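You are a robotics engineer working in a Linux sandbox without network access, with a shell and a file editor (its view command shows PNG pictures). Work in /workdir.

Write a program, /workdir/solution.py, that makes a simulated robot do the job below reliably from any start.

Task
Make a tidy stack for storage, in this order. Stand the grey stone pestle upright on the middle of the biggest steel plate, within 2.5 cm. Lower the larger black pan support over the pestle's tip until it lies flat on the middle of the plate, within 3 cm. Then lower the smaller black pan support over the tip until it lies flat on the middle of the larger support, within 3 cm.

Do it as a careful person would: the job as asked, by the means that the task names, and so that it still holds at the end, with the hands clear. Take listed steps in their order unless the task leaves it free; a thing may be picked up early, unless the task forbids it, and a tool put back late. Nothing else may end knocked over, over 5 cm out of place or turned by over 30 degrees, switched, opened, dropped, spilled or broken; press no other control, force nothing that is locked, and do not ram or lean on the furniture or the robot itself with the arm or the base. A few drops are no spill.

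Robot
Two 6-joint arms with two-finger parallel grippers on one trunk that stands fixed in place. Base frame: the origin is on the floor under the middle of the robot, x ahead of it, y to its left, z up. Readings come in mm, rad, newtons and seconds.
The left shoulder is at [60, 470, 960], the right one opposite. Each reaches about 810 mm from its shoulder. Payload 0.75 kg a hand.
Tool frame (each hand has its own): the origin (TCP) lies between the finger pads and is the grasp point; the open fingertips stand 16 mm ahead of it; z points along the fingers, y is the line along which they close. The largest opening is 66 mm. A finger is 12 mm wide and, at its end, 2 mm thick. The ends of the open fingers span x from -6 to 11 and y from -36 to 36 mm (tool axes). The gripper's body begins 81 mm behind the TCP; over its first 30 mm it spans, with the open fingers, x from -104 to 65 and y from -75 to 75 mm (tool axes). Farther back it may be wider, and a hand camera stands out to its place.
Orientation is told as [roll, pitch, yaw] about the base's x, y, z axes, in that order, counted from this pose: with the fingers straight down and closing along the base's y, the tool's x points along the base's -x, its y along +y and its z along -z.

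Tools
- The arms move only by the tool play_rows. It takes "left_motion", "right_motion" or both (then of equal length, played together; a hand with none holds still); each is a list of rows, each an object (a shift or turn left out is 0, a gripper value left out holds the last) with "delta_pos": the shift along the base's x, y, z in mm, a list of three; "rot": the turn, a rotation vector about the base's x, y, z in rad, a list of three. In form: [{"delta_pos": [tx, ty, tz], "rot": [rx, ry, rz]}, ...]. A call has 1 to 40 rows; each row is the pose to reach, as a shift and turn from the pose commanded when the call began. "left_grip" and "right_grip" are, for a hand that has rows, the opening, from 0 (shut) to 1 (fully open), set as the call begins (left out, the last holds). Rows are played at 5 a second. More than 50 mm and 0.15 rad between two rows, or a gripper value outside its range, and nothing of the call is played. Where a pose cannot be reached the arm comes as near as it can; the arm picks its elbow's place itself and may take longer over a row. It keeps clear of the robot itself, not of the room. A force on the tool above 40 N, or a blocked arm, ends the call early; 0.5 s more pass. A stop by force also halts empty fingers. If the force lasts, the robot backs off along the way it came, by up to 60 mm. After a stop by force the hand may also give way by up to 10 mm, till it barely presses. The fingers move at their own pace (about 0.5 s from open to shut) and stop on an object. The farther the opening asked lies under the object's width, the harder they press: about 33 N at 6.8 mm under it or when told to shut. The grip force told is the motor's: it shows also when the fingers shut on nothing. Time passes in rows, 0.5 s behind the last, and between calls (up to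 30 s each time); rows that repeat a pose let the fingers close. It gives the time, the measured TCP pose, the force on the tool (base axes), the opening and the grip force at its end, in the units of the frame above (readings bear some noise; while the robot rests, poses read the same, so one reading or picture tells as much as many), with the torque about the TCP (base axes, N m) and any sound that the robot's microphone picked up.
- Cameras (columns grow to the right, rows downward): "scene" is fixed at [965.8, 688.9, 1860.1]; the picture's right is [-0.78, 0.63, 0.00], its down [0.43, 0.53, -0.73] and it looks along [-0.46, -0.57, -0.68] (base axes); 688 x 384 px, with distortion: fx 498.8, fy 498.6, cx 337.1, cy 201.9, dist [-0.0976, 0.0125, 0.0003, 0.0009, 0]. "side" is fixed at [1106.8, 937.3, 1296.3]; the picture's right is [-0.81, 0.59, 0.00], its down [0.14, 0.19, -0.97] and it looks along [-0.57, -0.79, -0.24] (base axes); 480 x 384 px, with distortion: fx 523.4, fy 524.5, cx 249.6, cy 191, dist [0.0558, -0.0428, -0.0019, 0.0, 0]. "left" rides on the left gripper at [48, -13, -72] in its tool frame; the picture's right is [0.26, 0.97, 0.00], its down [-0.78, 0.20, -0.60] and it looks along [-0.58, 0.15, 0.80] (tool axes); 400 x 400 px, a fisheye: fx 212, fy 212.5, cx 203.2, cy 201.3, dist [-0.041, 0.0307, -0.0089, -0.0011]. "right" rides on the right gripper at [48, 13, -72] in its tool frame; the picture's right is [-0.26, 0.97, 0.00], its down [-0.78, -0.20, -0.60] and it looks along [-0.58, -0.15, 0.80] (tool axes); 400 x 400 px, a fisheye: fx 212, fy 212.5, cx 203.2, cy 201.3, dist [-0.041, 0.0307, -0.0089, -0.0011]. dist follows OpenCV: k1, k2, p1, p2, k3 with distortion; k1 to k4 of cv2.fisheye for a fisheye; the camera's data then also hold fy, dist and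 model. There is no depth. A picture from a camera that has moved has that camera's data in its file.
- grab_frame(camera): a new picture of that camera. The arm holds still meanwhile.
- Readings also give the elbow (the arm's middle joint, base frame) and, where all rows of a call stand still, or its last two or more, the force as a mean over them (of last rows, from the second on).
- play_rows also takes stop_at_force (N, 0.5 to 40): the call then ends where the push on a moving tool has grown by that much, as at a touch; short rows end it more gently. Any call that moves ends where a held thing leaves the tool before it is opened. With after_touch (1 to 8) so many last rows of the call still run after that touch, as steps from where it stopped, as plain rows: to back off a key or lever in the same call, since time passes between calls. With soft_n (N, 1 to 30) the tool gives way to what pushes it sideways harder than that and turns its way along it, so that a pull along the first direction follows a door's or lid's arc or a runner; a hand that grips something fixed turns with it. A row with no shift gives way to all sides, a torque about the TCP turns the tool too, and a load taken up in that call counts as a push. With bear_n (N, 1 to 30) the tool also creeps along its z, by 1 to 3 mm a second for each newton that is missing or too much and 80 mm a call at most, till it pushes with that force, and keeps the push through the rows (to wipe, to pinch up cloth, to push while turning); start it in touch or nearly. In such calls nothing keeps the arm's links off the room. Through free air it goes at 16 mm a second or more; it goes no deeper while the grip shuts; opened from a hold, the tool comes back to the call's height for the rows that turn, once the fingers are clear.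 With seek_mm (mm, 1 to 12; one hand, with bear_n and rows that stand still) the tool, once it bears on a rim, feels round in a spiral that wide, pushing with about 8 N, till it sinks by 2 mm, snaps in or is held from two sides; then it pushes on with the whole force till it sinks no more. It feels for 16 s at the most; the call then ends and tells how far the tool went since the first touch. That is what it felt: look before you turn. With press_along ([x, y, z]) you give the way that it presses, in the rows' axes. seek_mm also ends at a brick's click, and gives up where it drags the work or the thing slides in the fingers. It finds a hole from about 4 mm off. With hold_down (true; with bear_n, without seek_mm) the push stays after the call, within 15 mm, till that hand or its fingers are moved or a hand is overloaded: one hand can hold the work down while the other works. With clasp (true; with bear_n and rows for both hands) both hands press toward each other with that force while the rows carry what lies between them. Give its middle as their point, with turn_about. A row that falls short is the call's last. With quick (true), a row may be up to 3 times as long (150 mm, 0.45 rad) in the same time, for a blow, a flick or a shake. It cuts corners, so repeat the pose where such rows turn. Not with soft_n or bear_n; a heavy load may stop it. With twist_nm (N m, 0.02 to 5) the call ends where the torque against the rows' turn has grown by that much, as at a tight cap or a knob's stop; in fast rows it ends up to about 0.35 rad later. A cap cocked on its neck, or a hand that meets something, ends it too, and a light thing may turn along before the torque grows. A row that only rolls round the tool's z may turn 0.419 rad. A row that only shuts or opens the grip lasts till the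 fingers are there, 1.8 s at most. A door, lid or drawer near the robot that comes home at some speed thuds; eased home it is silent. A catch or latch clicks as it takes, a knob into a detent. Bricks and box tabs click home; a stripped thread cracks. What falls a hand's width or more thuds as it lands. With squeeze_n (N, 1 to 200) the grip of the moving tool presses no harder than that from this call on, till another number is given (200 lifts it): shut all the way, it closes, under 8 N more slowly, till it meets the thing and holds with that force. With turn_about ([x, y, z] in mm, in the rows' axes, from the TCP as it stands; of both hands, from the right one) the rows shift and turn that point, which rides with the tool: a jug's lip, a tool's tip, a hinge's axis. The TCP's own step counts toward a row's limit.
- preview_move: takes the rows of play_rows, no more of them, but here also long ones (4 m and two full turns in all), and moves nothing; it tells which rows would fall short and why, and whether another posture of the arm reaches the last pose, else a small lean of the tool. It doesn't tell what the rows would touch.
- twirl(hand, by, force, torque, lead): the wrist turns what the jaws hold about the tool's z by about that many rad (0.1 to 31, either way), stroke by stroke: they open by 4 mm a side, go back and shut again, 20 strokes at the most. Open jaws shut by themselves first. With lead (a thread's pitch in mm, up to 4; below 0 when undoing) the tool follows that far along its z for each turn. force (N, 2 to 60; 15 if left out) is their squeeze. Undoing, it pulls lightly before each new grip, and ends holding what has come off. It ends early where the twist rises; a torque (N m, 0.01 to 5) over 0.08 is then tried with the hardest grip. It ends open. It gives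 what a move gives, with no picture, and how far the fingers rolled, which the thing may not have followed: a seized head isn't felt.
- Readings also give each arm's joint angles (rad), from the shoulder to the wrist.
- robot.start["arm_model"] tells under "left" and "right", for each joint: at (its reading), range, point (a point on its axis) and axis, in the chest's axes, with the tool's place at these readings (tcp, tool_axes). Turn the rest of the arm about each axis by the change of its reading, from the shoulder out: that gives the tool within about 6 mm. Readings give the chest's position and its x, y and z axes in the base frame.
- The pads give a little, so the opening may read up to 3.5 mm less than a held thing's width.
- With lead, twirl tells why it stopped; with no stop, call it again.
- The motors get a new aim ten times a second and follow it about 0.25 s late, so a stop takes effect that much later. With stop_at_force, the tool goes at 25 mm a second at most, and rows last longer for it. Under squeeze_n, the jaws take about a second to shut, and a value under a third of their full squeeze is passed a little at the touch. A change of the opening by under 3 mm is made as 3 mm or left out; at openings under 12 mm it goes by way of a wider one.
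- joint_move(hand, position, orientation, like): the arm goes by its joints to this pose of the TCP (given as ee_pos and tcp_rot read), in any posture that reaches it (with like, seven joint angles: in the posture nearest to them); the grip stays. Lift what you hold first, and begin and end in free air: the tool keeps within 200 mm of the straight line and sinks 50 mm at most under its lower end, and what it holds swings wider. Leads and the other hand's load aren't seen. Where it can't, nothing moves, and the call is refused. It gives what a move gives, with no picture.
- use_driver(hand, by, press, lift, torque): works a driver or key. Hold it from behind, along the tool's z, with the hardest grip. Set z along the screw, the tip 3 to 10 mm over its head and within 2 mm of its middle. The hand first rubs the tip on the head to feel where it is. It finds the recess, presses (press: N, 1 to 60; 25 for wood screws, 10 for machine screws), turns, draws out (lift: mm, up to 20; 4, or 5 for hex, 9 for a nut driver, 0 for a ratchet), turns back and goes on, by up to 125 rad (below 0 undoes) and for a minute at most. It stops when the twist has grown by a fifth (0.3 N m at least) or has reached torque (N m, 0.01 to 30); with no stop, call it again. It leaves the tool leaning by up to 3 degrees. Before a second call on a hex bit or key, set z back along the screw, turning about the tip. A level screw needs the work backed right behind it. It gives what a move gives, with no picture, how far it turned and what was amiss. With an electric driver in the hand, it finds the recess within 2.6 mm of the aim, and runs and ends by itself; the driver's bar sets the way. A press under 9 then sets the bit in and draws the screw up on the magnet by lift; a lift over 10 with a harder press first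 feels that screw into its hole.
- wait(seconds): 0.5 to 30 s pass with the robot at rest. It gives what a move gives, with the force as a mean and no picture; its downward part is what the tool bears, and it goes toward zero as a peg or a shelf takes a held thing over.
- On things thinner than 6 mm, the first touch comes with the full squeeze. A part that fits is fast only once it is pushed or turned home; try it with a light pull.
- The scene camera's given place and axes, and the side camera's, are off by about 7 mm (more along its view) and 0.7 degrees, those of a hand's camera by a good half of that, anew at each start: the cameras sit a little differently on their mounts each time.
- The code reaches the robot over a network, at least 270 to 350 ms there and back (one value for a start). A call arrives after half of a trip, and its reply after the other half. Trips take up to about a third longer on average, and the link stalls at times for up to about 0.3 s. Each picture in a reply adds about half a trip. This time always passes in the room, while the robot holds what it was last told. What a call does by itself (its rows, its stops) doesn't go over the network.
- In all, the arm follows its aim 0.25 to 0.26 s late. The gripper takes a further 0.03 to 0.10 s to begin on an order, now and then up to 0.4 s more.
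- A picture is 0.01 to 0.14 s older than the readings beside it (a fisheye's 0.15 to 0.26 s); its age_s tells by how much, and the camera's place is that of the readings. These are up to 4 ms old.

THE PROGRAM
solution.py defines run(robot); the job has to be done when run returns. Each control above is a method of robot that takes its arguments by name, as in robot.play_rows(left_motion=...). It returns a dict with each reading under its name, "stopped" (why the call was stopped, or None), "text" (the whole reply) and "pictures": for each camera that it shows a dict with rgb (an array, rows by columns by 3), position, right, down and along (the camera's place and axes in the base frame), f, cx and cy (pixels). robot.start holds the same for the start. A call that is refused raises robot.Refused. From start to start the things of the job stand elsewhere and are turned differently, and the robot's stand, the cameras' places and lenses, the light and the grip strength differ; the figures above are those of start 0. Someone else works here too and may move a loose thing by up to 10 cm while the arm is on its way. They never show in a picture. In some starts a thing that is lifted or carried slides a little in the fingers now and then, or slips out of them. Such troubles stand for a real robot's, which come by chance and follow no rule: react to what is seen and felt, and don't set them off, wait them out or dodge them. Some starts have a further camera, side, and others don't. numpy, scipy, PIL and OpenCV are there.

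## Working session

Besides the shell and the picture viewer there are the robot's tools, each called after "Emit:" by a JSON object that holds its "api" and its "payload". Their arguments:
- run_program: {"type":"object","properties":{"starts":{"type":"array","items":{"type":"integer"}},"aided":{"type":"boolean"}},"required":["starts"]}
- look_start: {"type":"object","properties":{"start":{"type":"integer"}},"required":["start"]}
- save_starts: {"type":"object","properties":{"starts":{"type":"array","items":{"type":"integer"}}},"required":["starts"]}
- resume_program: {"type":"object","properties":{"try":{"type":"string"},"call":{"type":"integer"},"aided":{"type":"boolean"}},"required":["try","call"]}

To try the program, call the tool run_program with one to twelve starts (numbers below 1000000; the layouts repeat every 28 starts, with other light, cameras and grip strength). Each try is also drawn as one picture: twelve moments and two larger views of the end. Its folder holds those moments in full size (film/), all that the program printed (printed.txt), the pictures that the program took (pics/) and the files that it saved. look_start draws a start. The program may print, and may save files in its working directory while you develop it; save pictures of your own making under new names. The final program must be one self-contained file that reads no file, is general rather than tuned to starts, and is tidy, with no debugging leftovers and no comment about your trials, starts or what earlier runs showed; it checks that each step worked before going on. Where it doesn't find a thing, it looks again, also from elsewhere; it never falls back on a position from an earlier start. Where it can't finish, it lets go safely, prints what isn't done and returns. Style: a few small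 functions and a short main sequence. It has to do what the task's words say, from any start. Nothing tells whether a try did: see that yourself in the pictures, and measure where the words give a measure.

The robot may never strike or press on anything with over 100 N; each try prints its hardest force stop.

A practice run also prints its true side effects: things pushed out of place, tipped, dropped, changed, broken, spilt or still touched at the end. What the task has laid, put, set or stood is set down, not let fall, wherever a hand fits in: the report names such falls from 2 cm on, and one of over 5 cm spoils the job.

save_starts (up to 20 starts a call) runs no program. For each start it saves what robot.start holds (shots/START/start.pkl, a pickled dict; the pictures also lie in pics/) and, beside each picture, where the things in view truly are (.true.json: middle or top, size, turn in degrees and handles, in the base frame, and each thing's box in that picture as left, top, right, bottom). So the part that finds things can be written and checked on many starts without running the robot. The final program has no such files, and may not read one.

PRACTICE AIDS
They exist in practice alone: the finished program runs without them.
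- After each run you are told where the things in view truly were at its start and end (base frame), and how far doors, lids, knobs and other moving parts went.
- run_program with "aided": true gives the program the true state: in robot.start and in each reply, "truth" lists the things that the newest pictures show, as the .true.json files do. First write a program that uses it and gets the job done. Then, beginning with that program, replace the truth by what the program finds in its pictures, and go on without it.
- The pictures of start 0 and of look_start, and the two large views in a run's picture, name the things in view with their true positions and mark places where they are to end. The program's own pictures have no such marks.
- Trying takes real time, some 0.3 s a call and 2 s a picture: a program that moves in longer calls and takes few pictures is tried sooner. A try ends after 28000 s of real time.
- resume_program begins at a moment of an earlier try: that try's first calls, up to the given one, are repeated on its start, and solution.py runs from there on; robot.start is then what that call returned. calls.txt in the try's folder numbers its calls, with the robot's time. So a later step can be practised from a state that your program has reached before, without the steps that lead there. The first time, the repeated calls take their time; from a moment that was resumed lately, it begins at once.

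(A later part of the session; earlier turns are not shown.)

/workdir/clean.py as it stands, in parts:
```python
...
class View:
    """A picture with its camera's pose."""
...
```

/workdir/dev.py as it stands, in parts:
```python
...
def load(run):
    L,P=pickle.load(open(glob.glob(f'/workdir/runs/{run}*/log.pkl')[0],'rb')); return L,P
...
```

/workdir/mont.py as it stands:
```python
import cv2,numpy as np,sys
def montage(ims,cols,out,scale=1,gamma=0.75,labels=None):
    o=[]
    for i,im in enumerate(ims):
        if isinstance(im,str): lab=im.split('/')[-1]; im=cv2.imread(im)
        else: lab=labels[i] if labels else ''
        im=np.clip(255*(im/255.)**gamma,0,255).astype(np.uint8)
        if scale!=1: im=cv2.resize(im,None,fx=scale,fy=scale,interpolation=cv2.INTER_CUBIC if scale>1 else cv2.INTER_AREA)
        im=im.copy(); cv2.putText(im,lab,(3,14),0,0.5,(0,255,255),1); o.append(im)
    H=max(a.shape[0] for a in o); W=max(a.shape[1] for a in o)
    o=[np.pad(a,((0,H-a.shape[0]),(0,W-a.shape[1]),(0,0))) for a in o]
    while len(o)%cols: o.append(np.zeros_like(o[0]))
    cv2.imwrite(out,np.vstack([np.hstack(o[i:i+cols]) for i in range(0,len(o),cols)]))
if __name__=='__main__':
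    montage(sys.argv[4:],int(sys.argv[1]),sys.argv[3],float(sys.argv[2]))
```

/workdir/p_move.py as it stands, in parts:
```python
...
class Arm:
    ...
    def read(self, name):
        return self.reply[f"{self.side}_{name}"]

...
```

```bash
cd /workdir && cat p_see.py
```

```text
"""Stand the pestle on the big steel plate and lower both pan supports over it.

Things are found by fitting their outlines to the pictures. The arms' readings are
degrees off, so each hand picture is first located on the counter's speckle.
Lengths are in mm, angles in degrees, poses are 4x4 matrices in the base frame.
"""
import itertools

import cv2
import numpy as np
from numpy.linalg import inv, norm
from scipy.optimize import least_squares
from scipy.spatial.transform import Rotation

COUNTER = 860.0
CELL = 2.0
GRID = np.stack(np.broadcast_arrays(*np.ogrid[260:860:CELL, -700:800:CELL], COUNTER), -1)
UP = np.array([0.0, 0.0, 1.0])
RANDOM = np.random.default_rng(0)


# ---------------------------------------------------------------- geometry

def unit(v):
    return v / (norm(v, axis=-1, keepdims=True) + 1e-9)


def level(heading):
    angle = np.radians(heading)
    return np.stack([np.cos(angle), np.sin(angle), 0 * angle], -1)


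def bearing(v):
    return np.degrees(np.arctan2(v[1], v[0]))


def pose(shift=(0, 0, 0), turn=(0, 0, 0)):
    """Poses from shifts and rotation vectors."""
    shift, turn = np.broadcast_arrays(np.array(shift, float), np.array(turn, float))
    result = np.zeros(shift.shape[:-1] + (4, 4))
    result[..., :3, :3] = Rotation.from_rotvec(turn.copy(), degrees=True).as_matrix()
    result[..., :3, 3], result[..., 3, 3] = shift, 1
    return result


def nudge(frame, change):
    """The frame shifted by change[:3] and turned in place by change[3:]."""
    moved = pose(turn=change[..., 3:]) @ frame
    moved[..., :3, 3] = frame[..., :3, 3] + change[..., :3]
    return moved


def between(start, goal):
    """The change that nudges start to goal."""
    turn = Rotation.from_matrix(goal[:3, :3] @ start[:3, :3].T).as_rotvec(degrees=True)
    return np.r_[goal[:3, 3] - start[:3, 3], turn]


def carry(frame, points):
    return points @ np.swapaxes(frame[..., :3, :3], -1, -2) + frame[..., None, :3, 3]


def dots(corners, count):
    """Evenly spaced points on a polyline."""
    corners = np.array(corners, float)
    run = np.r_[0, np.cumsum(norm(np.diff(corners, axis=0), axis=1))]
    spots = (np.arange(count) + 0.5) * run[-1] / count
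    return np.stack([np.interp(spots, run, column) for column in corners.T], -1)


# ---------------------------------------------------------------- shapes

def squash(v, scale):
    return v / (np.abs(v) + scale)


class Smooth:
    """A thing of even colour: steady along the inside of its outline, different outside."""

    def evidence(self, inner, outer, seen):
        own = (np.roll(inner, 1, 1) + np.roll(inner, -1, 1)) / 2
        rim, body = (squash(np.abs(side - own).mean(-1), 0.15) for side in (outer, inner))
        return ((rim - body) * seen).sum(1)


class Pestle(Smooth):
    name = "pestle"
    radii, heights = np.array([(11, 0), (17.5, 5), (21, 15), (16.8, 70), (12.5, 119),
                               (15.4, 141), (12.5, 148), (7, 152)]).T

    def outline(self, eye):
        side = unit(np.cross(eye, UP))
        rungs = np.linspace(20, 138, 22)[:, None]
        flank = np.interp(rungs, self.heights, self.radii) * side
        sweep = np.linspace(0, np.pi, 12)[:, None]
        points, normals = [], []
        for sign, end in ((1, self.heights > 135), (-1, self.heights < 20)):
            r, z = self.radii[end], self.heights[end]
            rise = unit(np.cross(z.mean() * UP - eye, side))
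            out = sign * (np.cos(sweep) * side + np.sin(sweep) * rise)
            flat = unit(out * [1, 1, 0])
            far = np.argmax((out * flat).sum(-1, keepdims=True) * r + out[..., 2:] * z, -1)[..., None]
            points += [(rungs * UP + sign * flank)[:, ::sign], r[far] * flat + z[far] * UP]
            normals += [sign * unit(flank), out]
        return np.hstack(points), np.hstack(normals)


class Plate(Smooth):
    name = "plate"

    def outline(self, eye):
        out = level(np.arange(0, 360, 3.0))
        return 135 * out + 24 * UP, out


class Fingers(Smooth):
    """The open fingers in the tool frame."""
    edges = (([(-21.3, 38.2, -47.3), (-2.4, 34.1, 15.1)], (-1, 0, 0), 20),
             ([(8.5, 35.3, 15.1), (18.8, 48.6, -28.5)], (1, 0.5, 0), 14),
             ([(0.7, 35.5, -6.7), (-14.8, 39.7, -50.4)], (1, 0, 0), 10))
    corners = np.array([(-4, 32, 18), (10, 32, 18), (10, 37, 18), (-25, 36, -52), (21, 49, -28),
                        (26, 38, -52), (26, 62, -52), (-20, 38, -78), (24, 75, -78)])

    def outline(self, eye):
        points = np.vstack([dots(line, count) for line, _, count in self.edges])
        normals = np.vstack([[out] * count for _, out, count in self.edges])
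        return (np.vstack([part, part * [1, -1, 1]]) for part in (points, normals))


class Support:
    """A black wire ring with four prongs that rise from it and point inward."""

    def __init__(self, name, radius, hole):
        self.name, self.hole = name, hole
        bend = [(radius, 0), (radius + 4.3, 22), (radius + 1, 30), (radius - 7, 33), (hole, 33)]
        wires = [dots(radius * level(22.5 * np.arange(17)) + 8.5 * UP, 48)]
        wires += [dots([r * level(a) + z * UP for r, z in bend], 12) for a in (0, 90, 180, 270)]
        self.core = np.vstack(wires)
        self.course = np.vstack([np.gradient(wire, axis=0) for wire in wires])

    def outline(self, eye):
        side = unit(np.cross(self.course, self.core - eye))
        return np.hstack([self.core + 3.1 * side, self.core - 3.1 * side]), np.hstack([side, -side])

    def evidence(self, inner, outer, seen):
        a, b = np.split(squash((outer - inner).mean(-1), 0.3) * seen, 2, 1)
        return ((a + b) / 2 + np.minimum(a, b)).sum(1)


PESTLE, PLATE, FINGERS = Pestle(), Plate(), Fingers()
LARGE, SMALL = Support("larger support", 90, 38), Support("smaller support", 75, 32)


# ---------------------------------------------------------------- pictures

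def sample(image, pixels):
    return cv2.remap(image, pixels, None, cv2.INTER_LINEAR)


class View:
    """A picture with its camera's pose."""

    def __init__(self, picture):
        self.lens = picture
        axes = Rotation.from_matrix(np.array([picture[k] for k in ("right", "down", "along")]).T)
        self.pose = pose(picture["position"], axes.as_rotvec(degrees=True))
        self.tone = np.log(picture["rgb"].astype(np.float32) + 10)
        self.blurred = {}
        self.clear = np.pad(np.ones(np.subtract(self.tone.shape[:2], 6), np.float32), 3)
        if picture["model"] == "fisheye":
            row, column = np.indices(self.clear.shape)
            self.clear *= np.hypot(column - picture["cx"], row - picture["cy"]) < picture["f"]

    def pixels(self, points):
        """Where points of the camera's frame show in the picture."""
        x, y, z = np.moveaxis(points.astype(np.float32), -1, 0)
        lens, k = self.lens, [float(v) for v in self.lens["dist"]]
        if lens["model"] == "fisheye":
            r = np.hypot(x, y) + 1e-6
            angle = np.minimum(np.arctan2(r, z), 1.5)
            q = angle * angle
            scale = angle * (1 + q * (k[0] + q * (k[1] + q * (k[2] + q * k[3])))) / r
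            u, v = x * scale, y * scale
        else:
            x, y = x / np.maximum(z, 1), y / np.maximum(z, 1)
            q = np.minimum(x * x + y * y, 1.5)
            scale = 1 + q * (k[0] + q * (k[1] + q * k[4])) + 2 * k[2] * y + 2 * k[3] * x
            u, v = x * scale + k[3] * q, y * scale + k[2] * q
        return np.stack([lens["f"] * u + lens["cx"], lens["fy"] * v + lens["cy"]], -1).astype(np.float32)

    def hide(self, points):
        """Ignore what lies behind a convex body, given by its corners in the camera's frame."""
        cv2.fillConvexPoly(self.clear, cv2.convexHull(self.pixels(points).astype(np.int32)), 0)

    def match(self, shape, frames, gap):
        """Evidence for the shape at each frame, and how much of its outline is in sight."""
        if gap not in self.blurred:
            self.blurred[gap] = cv2.GaussianBlur(self.tone, (0, 0), gap / 2)
        local = inv(self.pose) @ frames
        points, normals = shape.outline(inv(local)[:, None, :3, 3])
        edge = self.pixels(carry(local, points))
        step = gap * unit(self.pixels(carry(local, points + normals)) - edge)
        inner, outer = sample(self.blurred[gap], edge - step), sample(self.blurred[gap], edge + step)
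        seen = sample(self.clear, edge)
        return shape.evidence(inner, outer, seen) / seen.shape[1], seen.mean(1)

    def speckle(self):
        """The counter's pattern as seen from straight above, zero where it is out of sight."""
        pixels = self.pixels(carry(inv(self.pose), GRID))
        top = sample(cv2.GaussianBlur(self.tone.mean(2), (0, 0), 0.6), pixels)
        fine = cv2.GaussianBlur(top, (0, 0), 0.8) - cv2.GaussianBlur(top, (0, 0), 3)
        fine /= np.sqrt(cv2.GaussianBlur(fine * fine, (0, 0), 4)) + 0.01
        return fine * cv2.erode(sample(self.clear, pixels), np.ones((5, 5)))


def rate(views, shape, frames, gap=1.2):
    """How well the shape fits at each frame: about 0.5 where it is, near 0 elsewhere."""
    evidence, seen = np.sum([view.match(shape, frames, gap) for view in views], 0)
    return evidence / (0.7 * seen + 0.3 * len(views))


def climb(score, start, spread):
    """Cross-entropy search for a nearby maximum."""
    mean, cover = start, np.diag(spread ** 2)
    for _ in range(12):
        tries = RANDOM.multivariate_normal(mean, cover, 120)
        best = tries[np.argsort(-score(tries))[:15]]
        cover = 0.4 * cover + 0.6 * (best - mean).T @ (best - mean) / len(best)
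        mean = best.mean(0)
    return mean


def fit(views, shape, guess, spread, restarts=3):
    """The shape's best pose near the guess, and its rating."""
    spread, results = np.array(spread) + 1e-3, []

    def score(changes, gap):
        return rate(views, shape, nudge(guess, changes), gap) - 0.003 * ((changes / spread) ** 2).sum(1)

    for coarse in (2.0, 3.5, 2.5, 5.0)[:restarts]:
        rough = climb(lambda changes: score(changes, coarse), np.zeros(6), spread)
        results.append(climb(lambda changes: score(changes, 1.2), rough, 0.3 * spread))
    best = nudge(guess, results[np.argmax(score(np.array(results), 1.2))])
    return best, rate(views, shape, best[None])[0]


def search(views, shape, middle=(530, 40), extent=(270, 660)):
    """The best place for the shape standing on an area of the counter, and its rating."""
    step = 6 if extent[1] > 200 else 3
    x, y = np.mgrid[-extent[0]:extent[0]:step, -extent[1]:extent[1]:step].reshape(2, -1)
    yaws = RANDOM.uniform(0, 90, len(x)) * isinstance(shape, Support)
    frames = pose(np.c_[x + middle[0], y + middle[1], 0 * x + COUNTER], np.outer(yaws, UP))
    ratings = np.concatenate([rate(views, shape, part, 2.5) for part in np.array_split(frames, 20)])
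    found = []
    for _ in range(6):
        k = np.argmax(ratings)
        ratings[np.hypot(x - x[k], y - y[k]) < 2.5 * step] = -1
        frame = fit(views, shape, frames[k], (4, 4, 1, 0, 0, 0), 1)[0]
        if isinstance(shape, Support):
            turned = frame @ pose(turn=np.outer(np.arange(0, 90, 2), UP))
            frame = turned[np.argmax(rate(views, shape, turned, 2.0))]
        found.append(fit(views, shape, frame, (2, 2, 1, 0, 0, 2), 1))
    return max(found, key=lambda result: result[1])


# ---------------------------------------------------------------- the counter as a map

def ground(camera, rays):
    """Where rays of the camera's frame meet the counter."""
    rays = rays @ camera[:3, :3].T
    return camera[:2, 3] + rays[:, :2] * (COUNTER - camera[2, 3]) / np.minimum(rays[:, 2:], -1e-3)


def peak(a, b, c):
    return (a - c) / (2 * (a - 2 * b + c) - 1e-9)


def patches(view, chart, reach, half=10):
    """Patches of the view that match one place on the chart: their rays, places and weights."""
    top, padded, found = view.speckle(), np.pad(chart, reach), []
    near = norm(GRID - view.pose[:3, 3], axis=-1) < 4.5 * (view.pose[2, 3] - COUNTER)
    usable = near & (cv2.blur(np.float32(top != 0), (2 * half, 2 * half)) > 0.8)
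    for i, j in itertools.product(*(range(half, size - half, 7) for size in top.shape)):
        if usable[i, j]:
            area = padded[i - half:i + half + 2 * reach, j - half:j + half + 2 * reach]
            like = cv2.matchTemplate(area, top[i - half:i + half, j - half:j + half], cv2.TM_CCORR_NORMED)
            _, best, _, (b, a) = cv2.minMaxLoc(like)
            lead = best - cv2.circle(like.copy(), (b, a), 3, 0, -1).max()
            if best > 0.45 and lead > (0.06 if reach > 10 else 0.2) and 0 < min(a, b) and max(a, b) < 2 * reach:
                shift = [a - reach + peak(*like[a - 1:a + 2, b]), b - reach + peak(*like[a, b - 1:b + 2]), 0]
                found.append([*GRID[i, j], *(GRID[i, j] + CELL * np.array(shift)), lead])
    found = np.reshape(found, (-1, 7))
    return carry(inv(view.pose), found[:, :3]), found[:, 3:6], found[:, 6]


def consensus(misses, spread, weights):
    """The change that most patches agree on, tried from random triples of them."""
    miss = misses(np.zeros(6))
    slope = np.stack([(misses(0.01 * e) - miss) / 0.01 for e in np.eye(6)], -1)
    steps = []
    for few in RANDOM.choice(len(miss), (300, 3), p=weights ** 2 / np.sum(weights ** 2)):
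        system = np.vstack([*slope[few], np.diag(1 / spread)])
        steps.append(np.linalg.lstsq(system, np.r_[-miss[few].ravel(), np.zeros(6)], rcond=None)[0])
    return max(steps, key=lambda s: weights @ np.exp(-((miss + slope @ s) ** 2).sum(1) / 24))


def locate(view, chart, spread, reach):
    """Correct the view's pose by the chart; return the patches that agree with the result."""
    guess, spread = view.pose, np.array(spread, float)
    for cells in (reach, 6, 6):
        rays, places, weights = patches(view, chart, cells)
        if len(rays) < 6:
            view.pose = guess
            return rays[:0], places[:0]

        def misses(c):
            return ground(nudge(guess, c), rays) - places[:, :2]

        start = consensus(misses, spread, weights) if cells == reach else between(guess, view.pose)
        change = least_squares(lambda c: np.r_[(misses(c) * weights[:, None]).ravel(), 0.5 * c / spread],
                               start, loss="cauchy", f_scale=0.5).x
        view.pose = nudge(guess, change)
    good = norm(misses(change), axis=1) < 2
    if good.sum() < max(20, 0.6 * len(good)):
        view.pose, good = guess, good & False
    return rays[good], places[good]


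def make_chart(scene, views):
    """Bring the scene view and the hands' views into agreement and chart the counter from them."""
    guesses = np.array([view.pose for view in [scene, *views]])
    spreads = np.array([(8, 8, 8, 0.7, 0.7, 0.7)] + [(6, 6, 6, 3, 3, 3)] * len(views))
    links = [locate(view, scene.speckle(), (30, 30, 10, 4, 4, 4), 45) for view in views]
    links = [(rays, carry(inv(scene.pose), places)) for rays, places in links]

    def misses(x):
        cameras = nudge(guesses, x.reshape(-1, 6))
        gaps = [ground(camera, own) - ground(cameras[0], other) for camera, (own, other) in zip(cameras[1:], links)]
        return np.r_[np.vstack(gaps).ravel(), x / spreads.ravel()]

    changes = least_squares(misses, np.zeros(spreads.size)).x.reshape(-1, 6)
    chart = np.zeros(GRID.shape[:2], np.float32)
    for view, camera in zip([scene, *views], nudge(guesses, changes)):
        view.pose = camera
        chart = np.where(chart != 0, chart, view.speckle())
    return chart
```

```bash
cd /workdir && cat p_move.py && cat p_dev.py mk.sh
```

```text
# ---------------------------------------------------------------- the arms

class Setback(Exception):
    """A step did not work."""


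def aim(point, heading, pitch):
    """A tool pose with the fingers pitched from straight down toward the heading."""
    return pose(point, heading * UP) @ pose(turn=(0, 180 - pitch, 0))


def slant(frame):
    """The angle between the frame's z and the vertical."""
    return np.degrees(np.arccos(min(1, abs(frame[2, 2]))))


def pitched(tool, pitch):
    """The tool turned about the line between its pads to that pitch."""
    turn = np.degrees(np.arctan2(-tool[2, 0], -tool[2, 2])) - pitch
    return tool @ pose(PAD, (0, turn, 0)) @ pose(-PAD)


def raised(frame, height):
    return pose(height * UP) @ frame


def lifted(tool, height):
    """The tool at that height over the counter."""
    return raised(tool, COUNTER + height - tool[2, 3])


def backed(tool, distance):
    return tool @ pose(-distance * UP)


def apart(a, b):
    return norm(a[:2, 3] - b[:2, 3])


class Arm:
    def __init__(self, robot, side):
        self.robot, self.side, self.reply = robot, side, robot.start
        self.sign = 1 if side == "left" else -1
        self.shoulder = np.array([60, 470 * self.sign, 960])
        self.error = np.zeros(6)
        view = View(robot.start["pictures"][side])
        self.mount = inv(fit([view], FINGERS, self.tool(), (4, 4, 4, 0, 0, 0), 4)[0]) @ view.pose

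    def read(self, name):
        return self.reply[f"{self.side}_{name}"]

    def tool(self):
        """Where the hand truly is, as far as known."""
        turn = Rotation.from_euler("xyz", self.read("tcp_rot")).as_rotvec(degrees=True)
        return nudge(pose(self.read("ee_pos"), turn) @ aim((0, 0, 0), 0, 0), self.error)

    def holds(self):
        return self.read("grasp_force") > 5 and self.read("width") > 3

    def play(self, changes, **options):
        rows = [{"delta_pos": c[:3].tolist(), "rot": np.radians(c[3:]).tolist()} for c in changes]
        self.reply = self.robot.play_rows(**{f"{self.side}_motion": rows}, **options)
        if self.reply["stopped"]:
            raise Setback(self.reply["stopped"])

    def move(self, goal, step=35, within=10):
        """Go in a straight line, then make up for what the soft joints fell short."""
        for attempt in range(4):
            change = between(self.tool(), goal)
            miss = max(norm(change[:3]), 2 * norm(change[3:]))
            if miss < within or attempt == 3:
                return miss
            count = int(min(38, 1.6 * max(norm(change[:3]) / step, norm(change[3:]) / 6)) + 1)
            self.play(np.outer(np.sin(np.r_[1:count + 1, count] * np.pi / 2 / count) ** 2, change))

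    def grip(self, opening, squeeze=200):
        self.play(np.zeros((3 if squeeze == 200 else 7, 6)), squeeze_n=squeeze, **{f"{self.side}_grip": opening})

    def park(self, heading=40):
        self.move(aim((320, 270 * self.sign, COUNTER + 260), -heading * self.sign, 10), within=25)

    def picture(self):
        self.reply = self.robot.grab_frame(camera=self.side)
        view = View(self.reply["pictures"][self.side])
        view.pose = self.tool() @ self.mount
        finger = FINGERS.corners - [0, 33 - self.read("width") / 2, 0]
        for sign in (1, -1):
            view.hide(carry(inv(self.mount), finger * [1, sign, 1]))
        return view

    def trust(self, view):
        self.error += between(self.tool(), view.pose @ inv(self.mount))

    def strain(self, tool):
        """How awkward a pose is: 0 if easy, 1 or more near the ends of reach or with a straight wrist."""
        wrist = backed(tool, 200)[:3, 3] - self.shoulder
        reach = norm(wrist)
        slope = np.degrees(np.arcsin(wrist[2] / reach) - np.arccos(min(reach / 606, 1)))
        down, side, _ = tool[:3, 2] @ aim(wrist, bearing(wrist), 90 + slope)[:3, :3]
        bend = np.hypot(max(down, 0), side) + 0.35 * min(down, 0)
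        return max(0, (reach - 550) / 40, (225 - reach) / 30, (0.45 - bend) / 0.22) ** 2


# ---------------------------------------------------------------- where things are

class Kitchen:
    def __init__(self, robot):
        self.robot = robot
        self.arms = [Arm(robot, side) for side in ("left", "right")]
        for arm in self.arms:
            arm.park()
        scene = View(robot.grab_frame(camera="scene")["pictures"]["scene"])
        views = [arm.picture() for arm in self.arms]
        self.chart = make_chart(scene, views)
        self.scene_pose = scene.pose
        for arm, view in zip(self.arms, views):
            arm.trust(view)
        self.places = {}

    def look(self, arm):
        view = arm.picture()
        locate(view, self.chart, (8, 8, 6, 2.5, 2.5, 2.5), 25)
        arm.trust(view)
        return view

    def views(self):
        scene = View(self.robot.grab_frame(camera="scene")["pictures"]["scene"])
        scene.pose = self.scene_pose
        return [scene, *map(self.look, self.arms)]

    def track(self, thing, views):
        """Find the thing where it was, else nearby, else anywhere; return how well it fits."""
        found, yaw = [], 5 * isinstance(thing, Support)
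        if thing in self.places:
            last = self.places[thing]
            found.append(fit(views, thing, last, (4, 4, 1, 0, 0, yaw)))
            if found[0][1] < SURE:
                found.append(search(views, thing, last[:2, 3], (130, 130)))
        if len(views) > 1 and all(rating < SEEN for _, rating in found):
            found.append(search(views, thing))
        place, rating = max(found, key=lambda result: result[1])
        if rating > SEEN:
            self.places[thing] = place
        return rating

    def unfinished(self):
        """Look at everything; return the things that are not yet stacked, in their order."""
        missing = (PLATE, *ORDER)
        for heading in (40, 75, 5):
            for arm in self.arms:
                arm.park(heading)
            views = self.views()
            missing = [thing for thing in missing if self.track(thing, views) < SEEN]
            if not missing:
                return [thing for thing in ORDER if not self.stacked(thing, views)]
        raise Setback(f"the {missing[0].name} is not in sight")

    def stacked(self, thing, views):
        base = self.places[LARGE if thing is SMALL else PLATE]
        place = fit(views, thing, self.places[thing], (2, 2, 3, 3, 3, 2))[0]
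        sunk = abs(place[2, 3] - COUNTER - RESTS[thing])
        return apart(place, base) < (20 if thing is PESTLE else 25) and slant(place) < 6 and sunk < 10


# ---------------------------------------------------------------- the job

ORDER = (PESTLE, LARGE, SMALL)
SURE, SEEN = 0.3, 0.2
PAD = np.array([0.0, 0.0, 5.0])
RESTS = {PESTLE: 4, LARGE: 7, SMALL: 38.5}
WIDTHS = {PESTLE: (21, 32), LARGE: (8, 12), SMALL: (8, 12)}
BULK = {PLATE: (135, 24), PESTLE: (35, 156), LARGE: (95, 37), SMALL: (80, 37)}
HAND = np.array([(65, 0, -81), (25, 75, -95), (25, -75, -95), (40, 0, -200)])
CARRY = 265


def grips(thing):
    """Tool poses in the thing's frame: on the pestle's neck, or on a prong from outside."""
    if thing is PESTLE:
        return [aim(117 * UP, heading, 57) @ pose(-PAD) for heading in range(0, 360, 15)]
    return [aim(32 * UP - (thing.hole + 15) * level(heading), heading, 62) @ pose(-PAD)
            for heading in range(0, 360, 90)]


def crowding(kitchen, thing, tool):
    """How near the hand comes to the other things, or to the clutter at the back of the counter."""
    corners, cost = carry(tool, HAND), (bearing(tool[:3, 2]) / 70) ** 2
    for other, (radius, height) in BULK.items():
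        if other is not thing:
            offset = corners - kitchen.places[other][:3, 3]
            gap = np.maximum(norm(offset[:, :2], axis=1) - radius, offset[:, 2] - height).min()
            cost += max(0, 1.5 - gap / 15) ** 2
    return cost


def aloft(thing, tool):
    """The carrying pose over a pose at rest. A support droops, so the hand leans back with it."""
    return raised(tool, 60) if thing is PESTLE else lifted(pitched(tool, 72), CARRY)


def plan(kitchen, thing):
    """The arm, its grip and the thing's goal that are easiest together."""
    places, options = kitchen.places, []
    for arm, grip, heading in itertools.product(kitchen.arms, grips(thing), range(-50, 51, 10)):
        start = places[thing] @ grip
        if start[0, 2] < -0.4:
            continue
        goal = pose((*places[PLATE][:2, 3], COUNTER + RESTS[thing]), (heading - bearing(grip[:3, 2])) * UP)
        first, last = aloft(thing, start), aloft(thing, goal @ grip)
        way = nudge(first, np.outer(np.linspace(0, 1, 6), between(first, last)))
        twist = (bearing(goal[:3, 0]) - bearing(places[LARGE][:3, 0])) % 90 - 45
        cost = (arm.strain(start) + max(map(arm.strain, way)) + arm.strain(goal @ grip) + (heading / 70) ** 2
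                + crowding(kitchen, thing, start) + (thing is SMALL) * (twist / 22) ** 4)
        options.append((cost, arm, grip, goal))
    return min(options, key=lambda option: option[0])[1:]


def pick(kitchen, arm, thing, grip):
    """Close in on the thing, looking again at each step, and grip it; return the grip as made."""
    tool = kitchen.places[thing] @ grip
    steps = ((110, 60), (55, 0), (0, 0), (0, 0)) if thing is PESTLE else ((40, 170), (25, 45), (0, 0), (0, 0))
    for back, rise in steps:
        arm.move(raised(backed(tool, back), rise), 15 + (back + rise) / 8, 2 + (back + rise) / 15)
        if kitchen.track(thing, [kitchen.look(arm)]) < SEEN:
            raise Setback(f"the {thing.name} is no longer under the hand")
        last, tool = tool, min((kitchen.places[thing] @ g for g in grips(thing)), key=lambda t: norm(between(t, tool)))
        if apart(last, tool) > 20:
            raise Setback(f"the {thing.name} has been moved")
        if back == 0 and apart(tool, arm.tool()) < 3:
            break
    grip = inv(kitchen.places[thing]) @ arm.tool()
    arm.grip(0, 200 if thing is PESTLE else 18)
    if not WIDTHS[thing][0] < arm.read("width") < WIDTHS[thing][1]:
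        arm.grip(1)
        raise Setback(f"the fingers missed the {thing.name}")
    return grip


def in_hand(arm, thing, grip, views):
    """The grip as it is now: the thing may have swung or slid between the pads."""
    guesses = arm.tool() @ inv([grip, *(pitched(grip, pitch) for pitch in range(40, 112, 2))])
    guess = guesses[np.argmax(rate(views, thing, guesses, 2.5))]
    held, rating = fit(views, thing, guess, (3, 3, 4, 3, 3, 3))
    if rating < 0.15 or not arm.holds():
        raise Setback(f"the {thing.name} is not seen in the hand")
    return inv(held) @ arm.tool()


def put(kitchen, arm, thing, grip, goal):
    """Carry the thing over its goal and lower it in steps, aiming anew before each."""
    base = PLATE if thing is PESTLE else PESTLE
    heights = (60, 60, 15, -2) if thing is PESTLE else np.array([CARRY, 210, 150, 100 + RESTS[thing] / 2, 31 + RESTS[thing]])
    for k, height in enumerate(heights):
        views = kitchen.views()
        grip = in_hand(arm, thing, grip, views)
        if kitchen.track(base, views) < SEEN:
            raise Setback(f"the {base.name} is not in sight")
        goal[:2, 3] = kitchen.places[base][:2, 3]
        if thing is PESTLE:
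            tool = raised(goal @ grip, height)
        else:
            tool = lifted(pitched(goal @ grip, 72 if k < 4 else 62), height)
        if arm.move(tool, 12 if k else 22, 3 if k else 8) > 12:
            raise Setback("the hand did not get where it should")
    kitchen.places[thing] = goal


def withdraw(arm):
    arm.grip(1)
    arm.move(raised(backed(arm.tool(), 70), 15), 15, 30)
    arm.move(lifted(arm.tool(), 240), within=40)


def transfer(kitchen, thing):
    arm, grip, goal = plan(kitchen, thing)
    try:
        grip = pick(kitchen, arm, thing, grip)
        if thing is PESTLE:
            arm.move(raised(arm.tool(), 65), 15)
        else:
            arm.move(raised(arm.tool(), 115), 18, 30)
            arm.grip(0)
            arm.move(aloft(thing, arm.tool()), 22)
        put(kitchen, arm, thing, grip, goal)
    finally:
        if arm.holds() and kitchen.places[thing] is not goal:
            origin = kitchen.places[thing] @ grip
            height = 200 if thing is PESTLE else CARRY
            for tool in (lifted(arm.tool(), height), lifted(origin, height), origin):
                arm.move(tool, 18, 5)
        withdraw(arm)


def run(robot):
    kitchen, todo = Kitchen(robot), ORDER
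    for _ in range(9):
        try:
            todo = kitchen.unfinished()
            if not todo:
                return
            transfer(kitchen, todo[0])
        except (Setback, robot.Refused) as setback:
            print("Trying again:", setback)
    print("Not done:", ", ".join(thing.name for thing in todo))


# ======== development logging (not part of the final program) ========
import pickle as _pickle, time as _time, traceback as _tb
np.set_printoptions(suppress=True, linewidth=220, precision=1)
_LOG = []
_NAMES = {'stone pestle': PESTLE, 'steel dinner plate': PLATE, 'middle pan support': LARGE, 'near pan support': SMALL}
_TRUTH = {}
_N = [0]
def _truth(reply):
    for t in reply.get('truth', None) or []:
        if t['name'] in _NAMES: _TRUTH[_NAMES[t['name']].name] = (t, _N[0])
class _Proxy:
    def __init__(s, r):
        s._r = r; s.start = r.start; s.Refused = r.Refused; _truth(r.start)
    def __getattr__(s, name):
        def call(**kw):
            rep = getattr(s._r, name)(**kw); _N[0] += 1; _truth(rep)
            _LOG.append(('call', _N[0], name, kw, {k: v for k, v in rep.items() if k != 'pictures'}))
            if name == 'play_rows':
                for h in ('left', 'right'):
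                    if h + '_motion' in kw:
                        last = kw[h + '_motion'][-1]
                        print(f"[{_N[0]}] t={rep['time_s']} {h} n={len(kw[h+'_motion'])} d={np.array(last['delta_pos'])} r={np.degrees(last['rot'])} -> {rep[h+'_ee_pos']} F={rep[h+'_contact_force']} w={rep[h+'_width']} gf={rep[h+'_grasp_force']} q={np.degrees(rep[h+'_joint angles'])[[0,4,5,6]].round()}",
                              {k: v for k, v in kw.items() if 'motion' not in k} or '', rep['stopped'] or '', 'OUT-OF-REACH' * ('out of reach' in rep['text']),
                              [l for l in rep['text'].split('\n') if 'sound' in l or 'heard' in l] or '')
            return rep
        return call
_View_init = View.__init__
def _vi(s, picture):
    _View_init(s, picture); s.n = _N[0] + 1e-3 * (len(_LOG) == 0)
View.__init__ = _vi
def _pack(v): return dict(n=v.n, lens=v.lens, pose=v.pose.copy(), clear=v.clear > 0)
_PACKS = {}
def _note(kind, views, shape, guess, res):
    f, r = res[:2]; name = getattr(shape, 'name', 'fingers'); s = ''
    if name in _TRUTH:
        t, n = _TRUTH[name]; hh = t['size'][2] / 2 if t['tilt'] < 3 else {'pestle': 76, 'plate': 12}.get(name, 18.5)
        s = f" | true{t['centre']} tilt {t['tilt']} yaw {t['yaw']} err {carry(f, hh * UP[None])[0] - t['centre']}" + (' (old)' if n != _N[0] else '')
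    print(f"      {kind} {name} r={r:.2f} at {f[:3,3]} tilt {np.degrees(f[:2,2])} yaw {bearing(f[:3,0]):.0f}", '' if guess is None else f"moved {between(guess, f)}", s)
    for v in views: _PACKS[id(v), v.n] = _pack(v)
    _LOG.append((kind, _N[0], name, [(id(v), v.n) for v in views], None if guess is None else guess.copy(), f.copy(), r, _TRUTH.get(name)))
_fit, _search, _locate, _depth = fit, search, locate, [0]
def fit(views, shape, guess, *a, **k):
    res = _fit(views, shape, guess, *a, **k)
    if not _depth[0]: _note('fit', views, shape, guess, res)
    return res
def search(views, shape, *a, **k):
    _depth[0] += 1; res = _search(views, shape, *a, **k); _depth[0] -= 1
    _note('search', views, shape, None, res)
    return res
def locate(view, chart, *a, **k):
    p = view.pose.copy(); res = _locate(view, chart, *a, **k)
    print(f"   [{_N[0]}] locate n={len(res[0])} {between(p, view.pose)} cam z={view.pose[2,3]-COUNTER:.0f}")
    _PACKS[id(view), view.n] = _pack(view); _LOG.append(('locate', _N[0], (id(view), view.n), p, len(res[0]), dict(_TRUTH))); _PACKS['chart'] = chart
    return res
_run = run
def run(robot):
    try:
        _run(_Proxy(robot))
    except Exception:
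        _tb.print_exc()
    finally:
        print('cpu', _time.process_time())
        _pickle.dump((_LOG, _PACKS), open('log.pkl', 'wb'))
#!/bin/sh
cd /workdir
cat p_see.py p_move.py > clean.py
if [ "$1" = clean ]; then cp clean.py solution.py; else cat clean.py p_dev.py > solution.py; fi
python3 -c "import solution"
```

```bash
cd /workdir && ./mk.sh && echo ok && cat show.py raw.py | head -80
```

```text
ok
import sys; from dev import *; from clean import *
run=sys.argv[1]; lo,hi=int(sys.argv[2]),int(sys.argv[3]); cols=int(sys.argv[4]) if len(sys.argv)>4 else 4; S=float(sys.argv[5]) if len(sys.argv)>5 else 1
L,P=load(run); SH={s.name:s for s in(PESTLE,PLATE,LARGE,SMALL)}
ims=[];labs=[]
for k,p in P.items():
    if k=='chart' or not lo<=p['n']<=hi: continue
    v=unpack(p,View); im=cv2.resize(np.ascontiguousarray(v.lens['rgb'][...,::-1]),None,fx=2,fy=2,interpolation=cv2.INTER_CUBIC); lab=str(v.n)
    for e in L:
        if e[0] in('fit','search') and k in e[3] and e[2] in SH:
            overlay(im,v,SH[e[2]],e[5]); lab+=f' {e[2][:5]} {e[6]:.2f}'
    if v.lens['model']=='fisheye': im=im[::-1,::-1]
    else: im=cv2.resize(im,(800,446))
    ims.append(cv2.resize(im,None,fx=S/2,fy=S/2,interpolation=cv2.INTER_AREA)); labs.append(lab)
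montage(ims,cols,'v/show.png',1,labels=labs)
import sys; from dev import *
L,P=load(sys.argv[1]); ns=[int(a) for a in sys.argv[2].split(',')]; cols=int(sys.argv[3]); S=float(sys.argv[4])
ims=[];labs=[]
for n in ns:
  for k,p in P.items():
    if k=='chart' or p['n']!=n: continue
    im=p['lens']['rgb'][...,::-1]
    if p['lens']['model']=='fisheye': im=im[::-1,::-1][70:370,20:380]
    else: im=cv2.resize(im,(360,201))
    im=(255*(im/255.)**0.65).astype('uint8')
    ims.append(cv2.resize(im,None,fx=S,fy=S,interpolation=cv2.INTER_CUBIC)); labs.append(str(n))
montage(ims,cols,'v/a.png',1,labels=labs)
```

Emit:
{"api": "run_program", "payload": {"starts": [0], "aided": true}}

```text
start 0: the program ran to its end; ended at 8 s after 4 calls; force stops 0; side effects: none; picture: runs/013_start0/film.png
truly, at the start (base frame, mm): stone pestle middle [392.0, 122.0, 936.0], turned -16.0 degrees; steel dinner plate middle [570.0, 10.0, 872.0], turned 90.0 degrees; middle pan support middle [425.0, -334.0, 878.0], turned -90.0 degrees; near pan support middle [461.0, 263.0, 878.0], turned 3.0 degrees; fourth top prep drawer middle [440.0, 165.0, 717.0], slid to 0.0 (shut 0.0, open 290.0); sweet lime half middle [635.0, 205.0, 878.0], turned -90.0 degrees
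truly, at the end (base frame, mm): stone pestle middle [392.0, 122.0, 936.0], turned -16.0 degrees; steel dinner plate middle [570.0, 10.0, 872.0], turned 90.0 degrees; middle pan support middle [425.0, -334.0, 878.0], turned -90.0 degrees; near pan support middle [461.0, 263.0, 878.0], turned 3.0 degrees; mustard seed tumbler middle [600.0, -390.0, 895.0], turned -90.0 degrees; sweet lime half middle [635.0, 205.0, 878.0], turned -90.0 degrees; sweet lime half middle [645.0, 270.0, 878.0], turned -90.0 degrees; fruit plate middle [660.0, 235.0, 869.0], turned -90.0 degrees; spice box lid middle [700.0, -230.0, 932.0], turned -90.0 degrees; sweet lime half middle [700.0, 230.0, 878.0], turned -90.0 degrees
truly, parts that move: fourth top prep drawer slides from 0 (shut) to 290 (open) mm: 0 at the start, 0 to 0 on the way, 0 at the end; fifth top prep drawer slides from 0 (shut) to 290 (open) mm: 0 at the start, 0 to 0 on the way, 0 at the end
      fit fingers r=0.46 at [ 263.8  106.5 1083.3] tilt [-0.4  0.6] yaw 180 moved [-4.7 -3.6  3.6  0.   0.  -0. ] 
      fit fingers r=0.41 at [ 262.4 -111.4 1081.5] tilt [-0.3 -0.5] yaw -180 moved [-4.   3.   1.3  0.  -0.   0. ] 
[1] t=3.7 left n=13 d=[ 51.5 159.9  40.3] r=[ -4.2  -9.8 -39.9] -> [322.4, 269.0, 1118.8] F=[10.4, -9.6, 8.1] w=66.1 gf=0.0 q=[37.  1. 91. -3.]    
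[2] t=7.2 right n=13 d=[  53.6 -155.6   39.8] r=[ 4.1 -9.7 39.9] -> [323.5, -268.0, 1118.1] F=[8.7, 8.9, 6.0] w=66.1 gf=0.1 q=[36.  2. 91. -3.]    
Traceback (most recent call last):
  File "solution.py", line 712, in run
    _run(_Proxy(robot))
    ~~~~^^^^^^^^^^^^^^^
  File "solution.py", line 643, in run
    kitchen, todo = Kitchen(robot), ORDER
                    ~~~~~~~^^^^^^^
  File "solution.py", line 461, in __init__
    views = [arm.picture() for arm in self.arms]
             ~~~~~~~~~~~^^
  File "solution.py", line 433, in picture
    view.pose = self.tool() @ self.mount
                ~~~~~~~~~^^
  File "solution.py", line 402, in tool
    turn = Rotation.from_euler("xyz", self.read("tcp_rot")).as_rotvec(degrees=True)
                                      ~~~~~~~~~^^^^^^^^^^^
  File "solution.py", line 398, in read
    return self.reply[f"{self.side}_{name}"]
           ~~~~~~~~~~^^^^^^^^^^^^^^^^^^^^^^^
KeyError: 'left_tcp_rot'
cpu 0.871910057
```

```bash
cd /workdir && python3 -c "
from dev import *
L,P=load('013')
for e in L:
    if e[0]=='call': print(e[1],e[2],e[4].keys()); print(e[4]['text'][:1500])
"; grep -n "grab_frame" -A8 bak/p_move_v0.py | head -60; cat dev.py
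```

```text
1 play_rows dict_keys(['stopped', 'text', 'time_s', 'left_ee_pos', 'left_tcp_rot', 'left_contact_force', 'left_ft_torque', 'left_width', 'left_grasp_force', 'left_joint angles', 'left_elbow', 'right_ee_pos', 'right_tcp_rot', 'right_contact_force', 'right_ft_torque', 'right_width', 'right_grasp_force', 'right_joint angles', 'right_elbow', "left joints allow a turn about the tool's z of", 'chest position', 'chest axes', 'truth'])
time_s: 3.7
left_ee_pos: [322.4, 269.0, 1118.8]
left_tcp_rot: [-0.017, -0.155, -0.695]
left_contact_force: [10.4, -9.6, 8.1]
left_ft_torque: [0.22, 0.17, 0.04]
left_width: 66.1
left_grasp_force: 0.0
left_joint angles: [0.639, -0.183, 0.0, 1.585, 0.026, 1.585, -0.056]
left_elbow: [62.9, 467.9, 1265.9]
right_ee_pos: [266.3, -114.6, 1080.5]
right_tcp_rot: [-0.01, 0.005, 0.0]
right_contact_force: [-2.3, -2.4, -3.4]
right_ft_torque: [0.33, -0.1, 0.02]
right_width: 66.1
right_grasp_force: 0.0
right_joint angles: [1.044, 0.192, 0.0, 1.255, 0.0, 1.707, 1.044]
right_elbow: [118.0, -369.9, 1243.1]
left joints allow a turn about the tool's z of: [2.967, -2.967]
chest position: [0.1, -0.1, 960.1]
chest axes: [[1.0, 0.0, 0.0], [0.0, 1.0, 0.0], [0.0, 0.0, 1.0]]
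2 play_rows dict_keys(['stopped', 'text', 'time_s', 'left_ee_pos', 'left_tcp_rot', 'left_contact_force', 'left_ft_torque', 'left_width', 'left_grasp_force', 'left_joint angles', 'left_elbow', 'right_ee_pos', 'right_tcp_rot', 'right_contact_force', 'right_ft_torque', 'right_width', 'right_grasp_force', 'right_joint angles', 'right_elbow', "right joints allow a turn about the tool's z of", 'chest position', 'chest axes', 'truth'])
time_s: 7.2
left_ee_pos: [322.1, 269.4, 1118.5]
left_tcp_rot: [-0.017, -0.155, -0.695]
left_contact_force: [8.9, -7.0, 6.3]
left_ft_torque: [0.22, 0.11, 0.02]
left_width: 66.1
left_grasp_force: 0.2
left_joint angles: [0.639, -0.185, 0.0, 1.588, 0.026, 1.585, -0.056]
left_elbow: [62.9, 467.9, 1265.9]
right_ee_pos: [323.5, -268.0, 1118.1]
right_tcp_rot: [0.019, -0.153, 0.696]
right_contact_force: [8.7, 8.9, 6.0]
right_ft_torque: [-0.12, 0.04, -0.05]
right_width: 66.1
right_grasp_force: 0.1
right_joint angles: [0.637, -0.176, 0.0, 1.581, 0.028, 1.585, -0.059]
right_elbow: [65.0, -466.9, 1266.0]
right joints allow a turn about the tool's z of: [2.967, -2.967]
chest position: [0.1, -0.1, 960.1]
chest axes: [[1.0, 0.0, 0.0], [0.0, 1.0, 0.0], [0.0, 0.0, 1.0]]
3 grab_frame dict_keys(['stopped', 'text', 'taken', 'truth'])
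taken
4 grab_frame dict_keys(['stopped', 'text', 'taken', 'truth'])
taken
51:        view = View(self.robot.grab_frame(camera=self.side)["pictures"][self.side])
52-        view.pose = self.tool() @ self.mount
53-        finger = FINGERS.corners - [0, 33 - self.read("width") / 2, 0]
54-        for sign in (1, -1):
55-            view.hide(carry(inv(self.mount), finger * [1, sign, 1]))
56-        return view
57-
58-    def trust(self, view):
59-        self.error += between(self.tool(), view.pose @ inv(self.mount))
--
80:        scene = View(robot.grab_frame(camera="scene")["pictures"]["scene"])
81-        views = [arm.picture() for arm in self.arms]
82-        self.chart = make_chart(scene, views)
83-        self.scene_pose = scene.pose
84-        for arm, view in zip(self.arms, views):
85-            arm.trust(view)
86-        self.places = {thing: search([scene, *views], thing)[0] for thing in (PLATE, PESTLE, LARGE, SMALL)}
87-
88-    def park(self, arm):
--
92:        view = View(self.robot.grab_frame(camera="scene")["pictures"]["scene"])
93-        view.pose = self.scene_pose
94-        return view
95-
96-    def look(self, arm):
97-        view = arm.picture()
98-        locate(view, self.chart, (8, 8, 6, 2.5, 2.5, 2.5), 25)
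99-        arm.trust(view)
100-        return view
import pickle,json,glob,cv2,numpy as np
from mont import montage
from lib0 import draw,big
from scipy.spatial.transform import Rotation
np.set_printoptions(suppress=True,linewidth=200)
def start(s): return pickle.load(open(f'/workdir/shots/{s}/start.pkl','rb'))
def truth(s):
    T={}
    for f in glob.glob(f'/workdir/shots/{s}/pics/*.true.json'):
        for t in json.load(open(f))['things']: T[t['name']]=t
    return T
def tool(d,h):
    T=np.eye(4); T[:3,:3]=Rotation.from_euler('xyz',d[h+'_tcp_rot']).as_matrix()@np.diag([-1,1,-1]); T[:3,3]=d[h+'_ee_pos']; return T
def overlay(im,view,shape,frame,col=(0,255,0),S=2):
    loc=np.linalg.inv(view.pose)@frame; eye=np.linalg.inv(loc)[None,None,:3,3]
    P=shape.outline(eye)[0].reshape(-1,3); draw(im,view.pixels(P@loc[:3,:3].T+loc[:3,3]),col,S); return im
def load(run):
    L,P=pickle.load(open(glob.glob(f'/workdir/runs/{run}*/log.pkl')[0],'rb')); return L,P
def unpack(p,View):
    v=View(p['lens']); v.pose=p['pose'].copy(); v.clear=p['clear'].astype(np.float32); v.n=p['n']; return v
```

```bash
cd /workdir && python3 - <<'E'
s=open('p_move.py').read()
s=s.replace('''        self.reply = self.robot.grab_frame(camera=self.side)
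        view = View(self.reply["pictures"][self.side])
''','''        view = View(self.robot.grab_frame(camera=self.side)["pictures"][self.side])
''')
open('p_move.py','w').write(s)
E
./mk.sh
```

```text
(no output)
```

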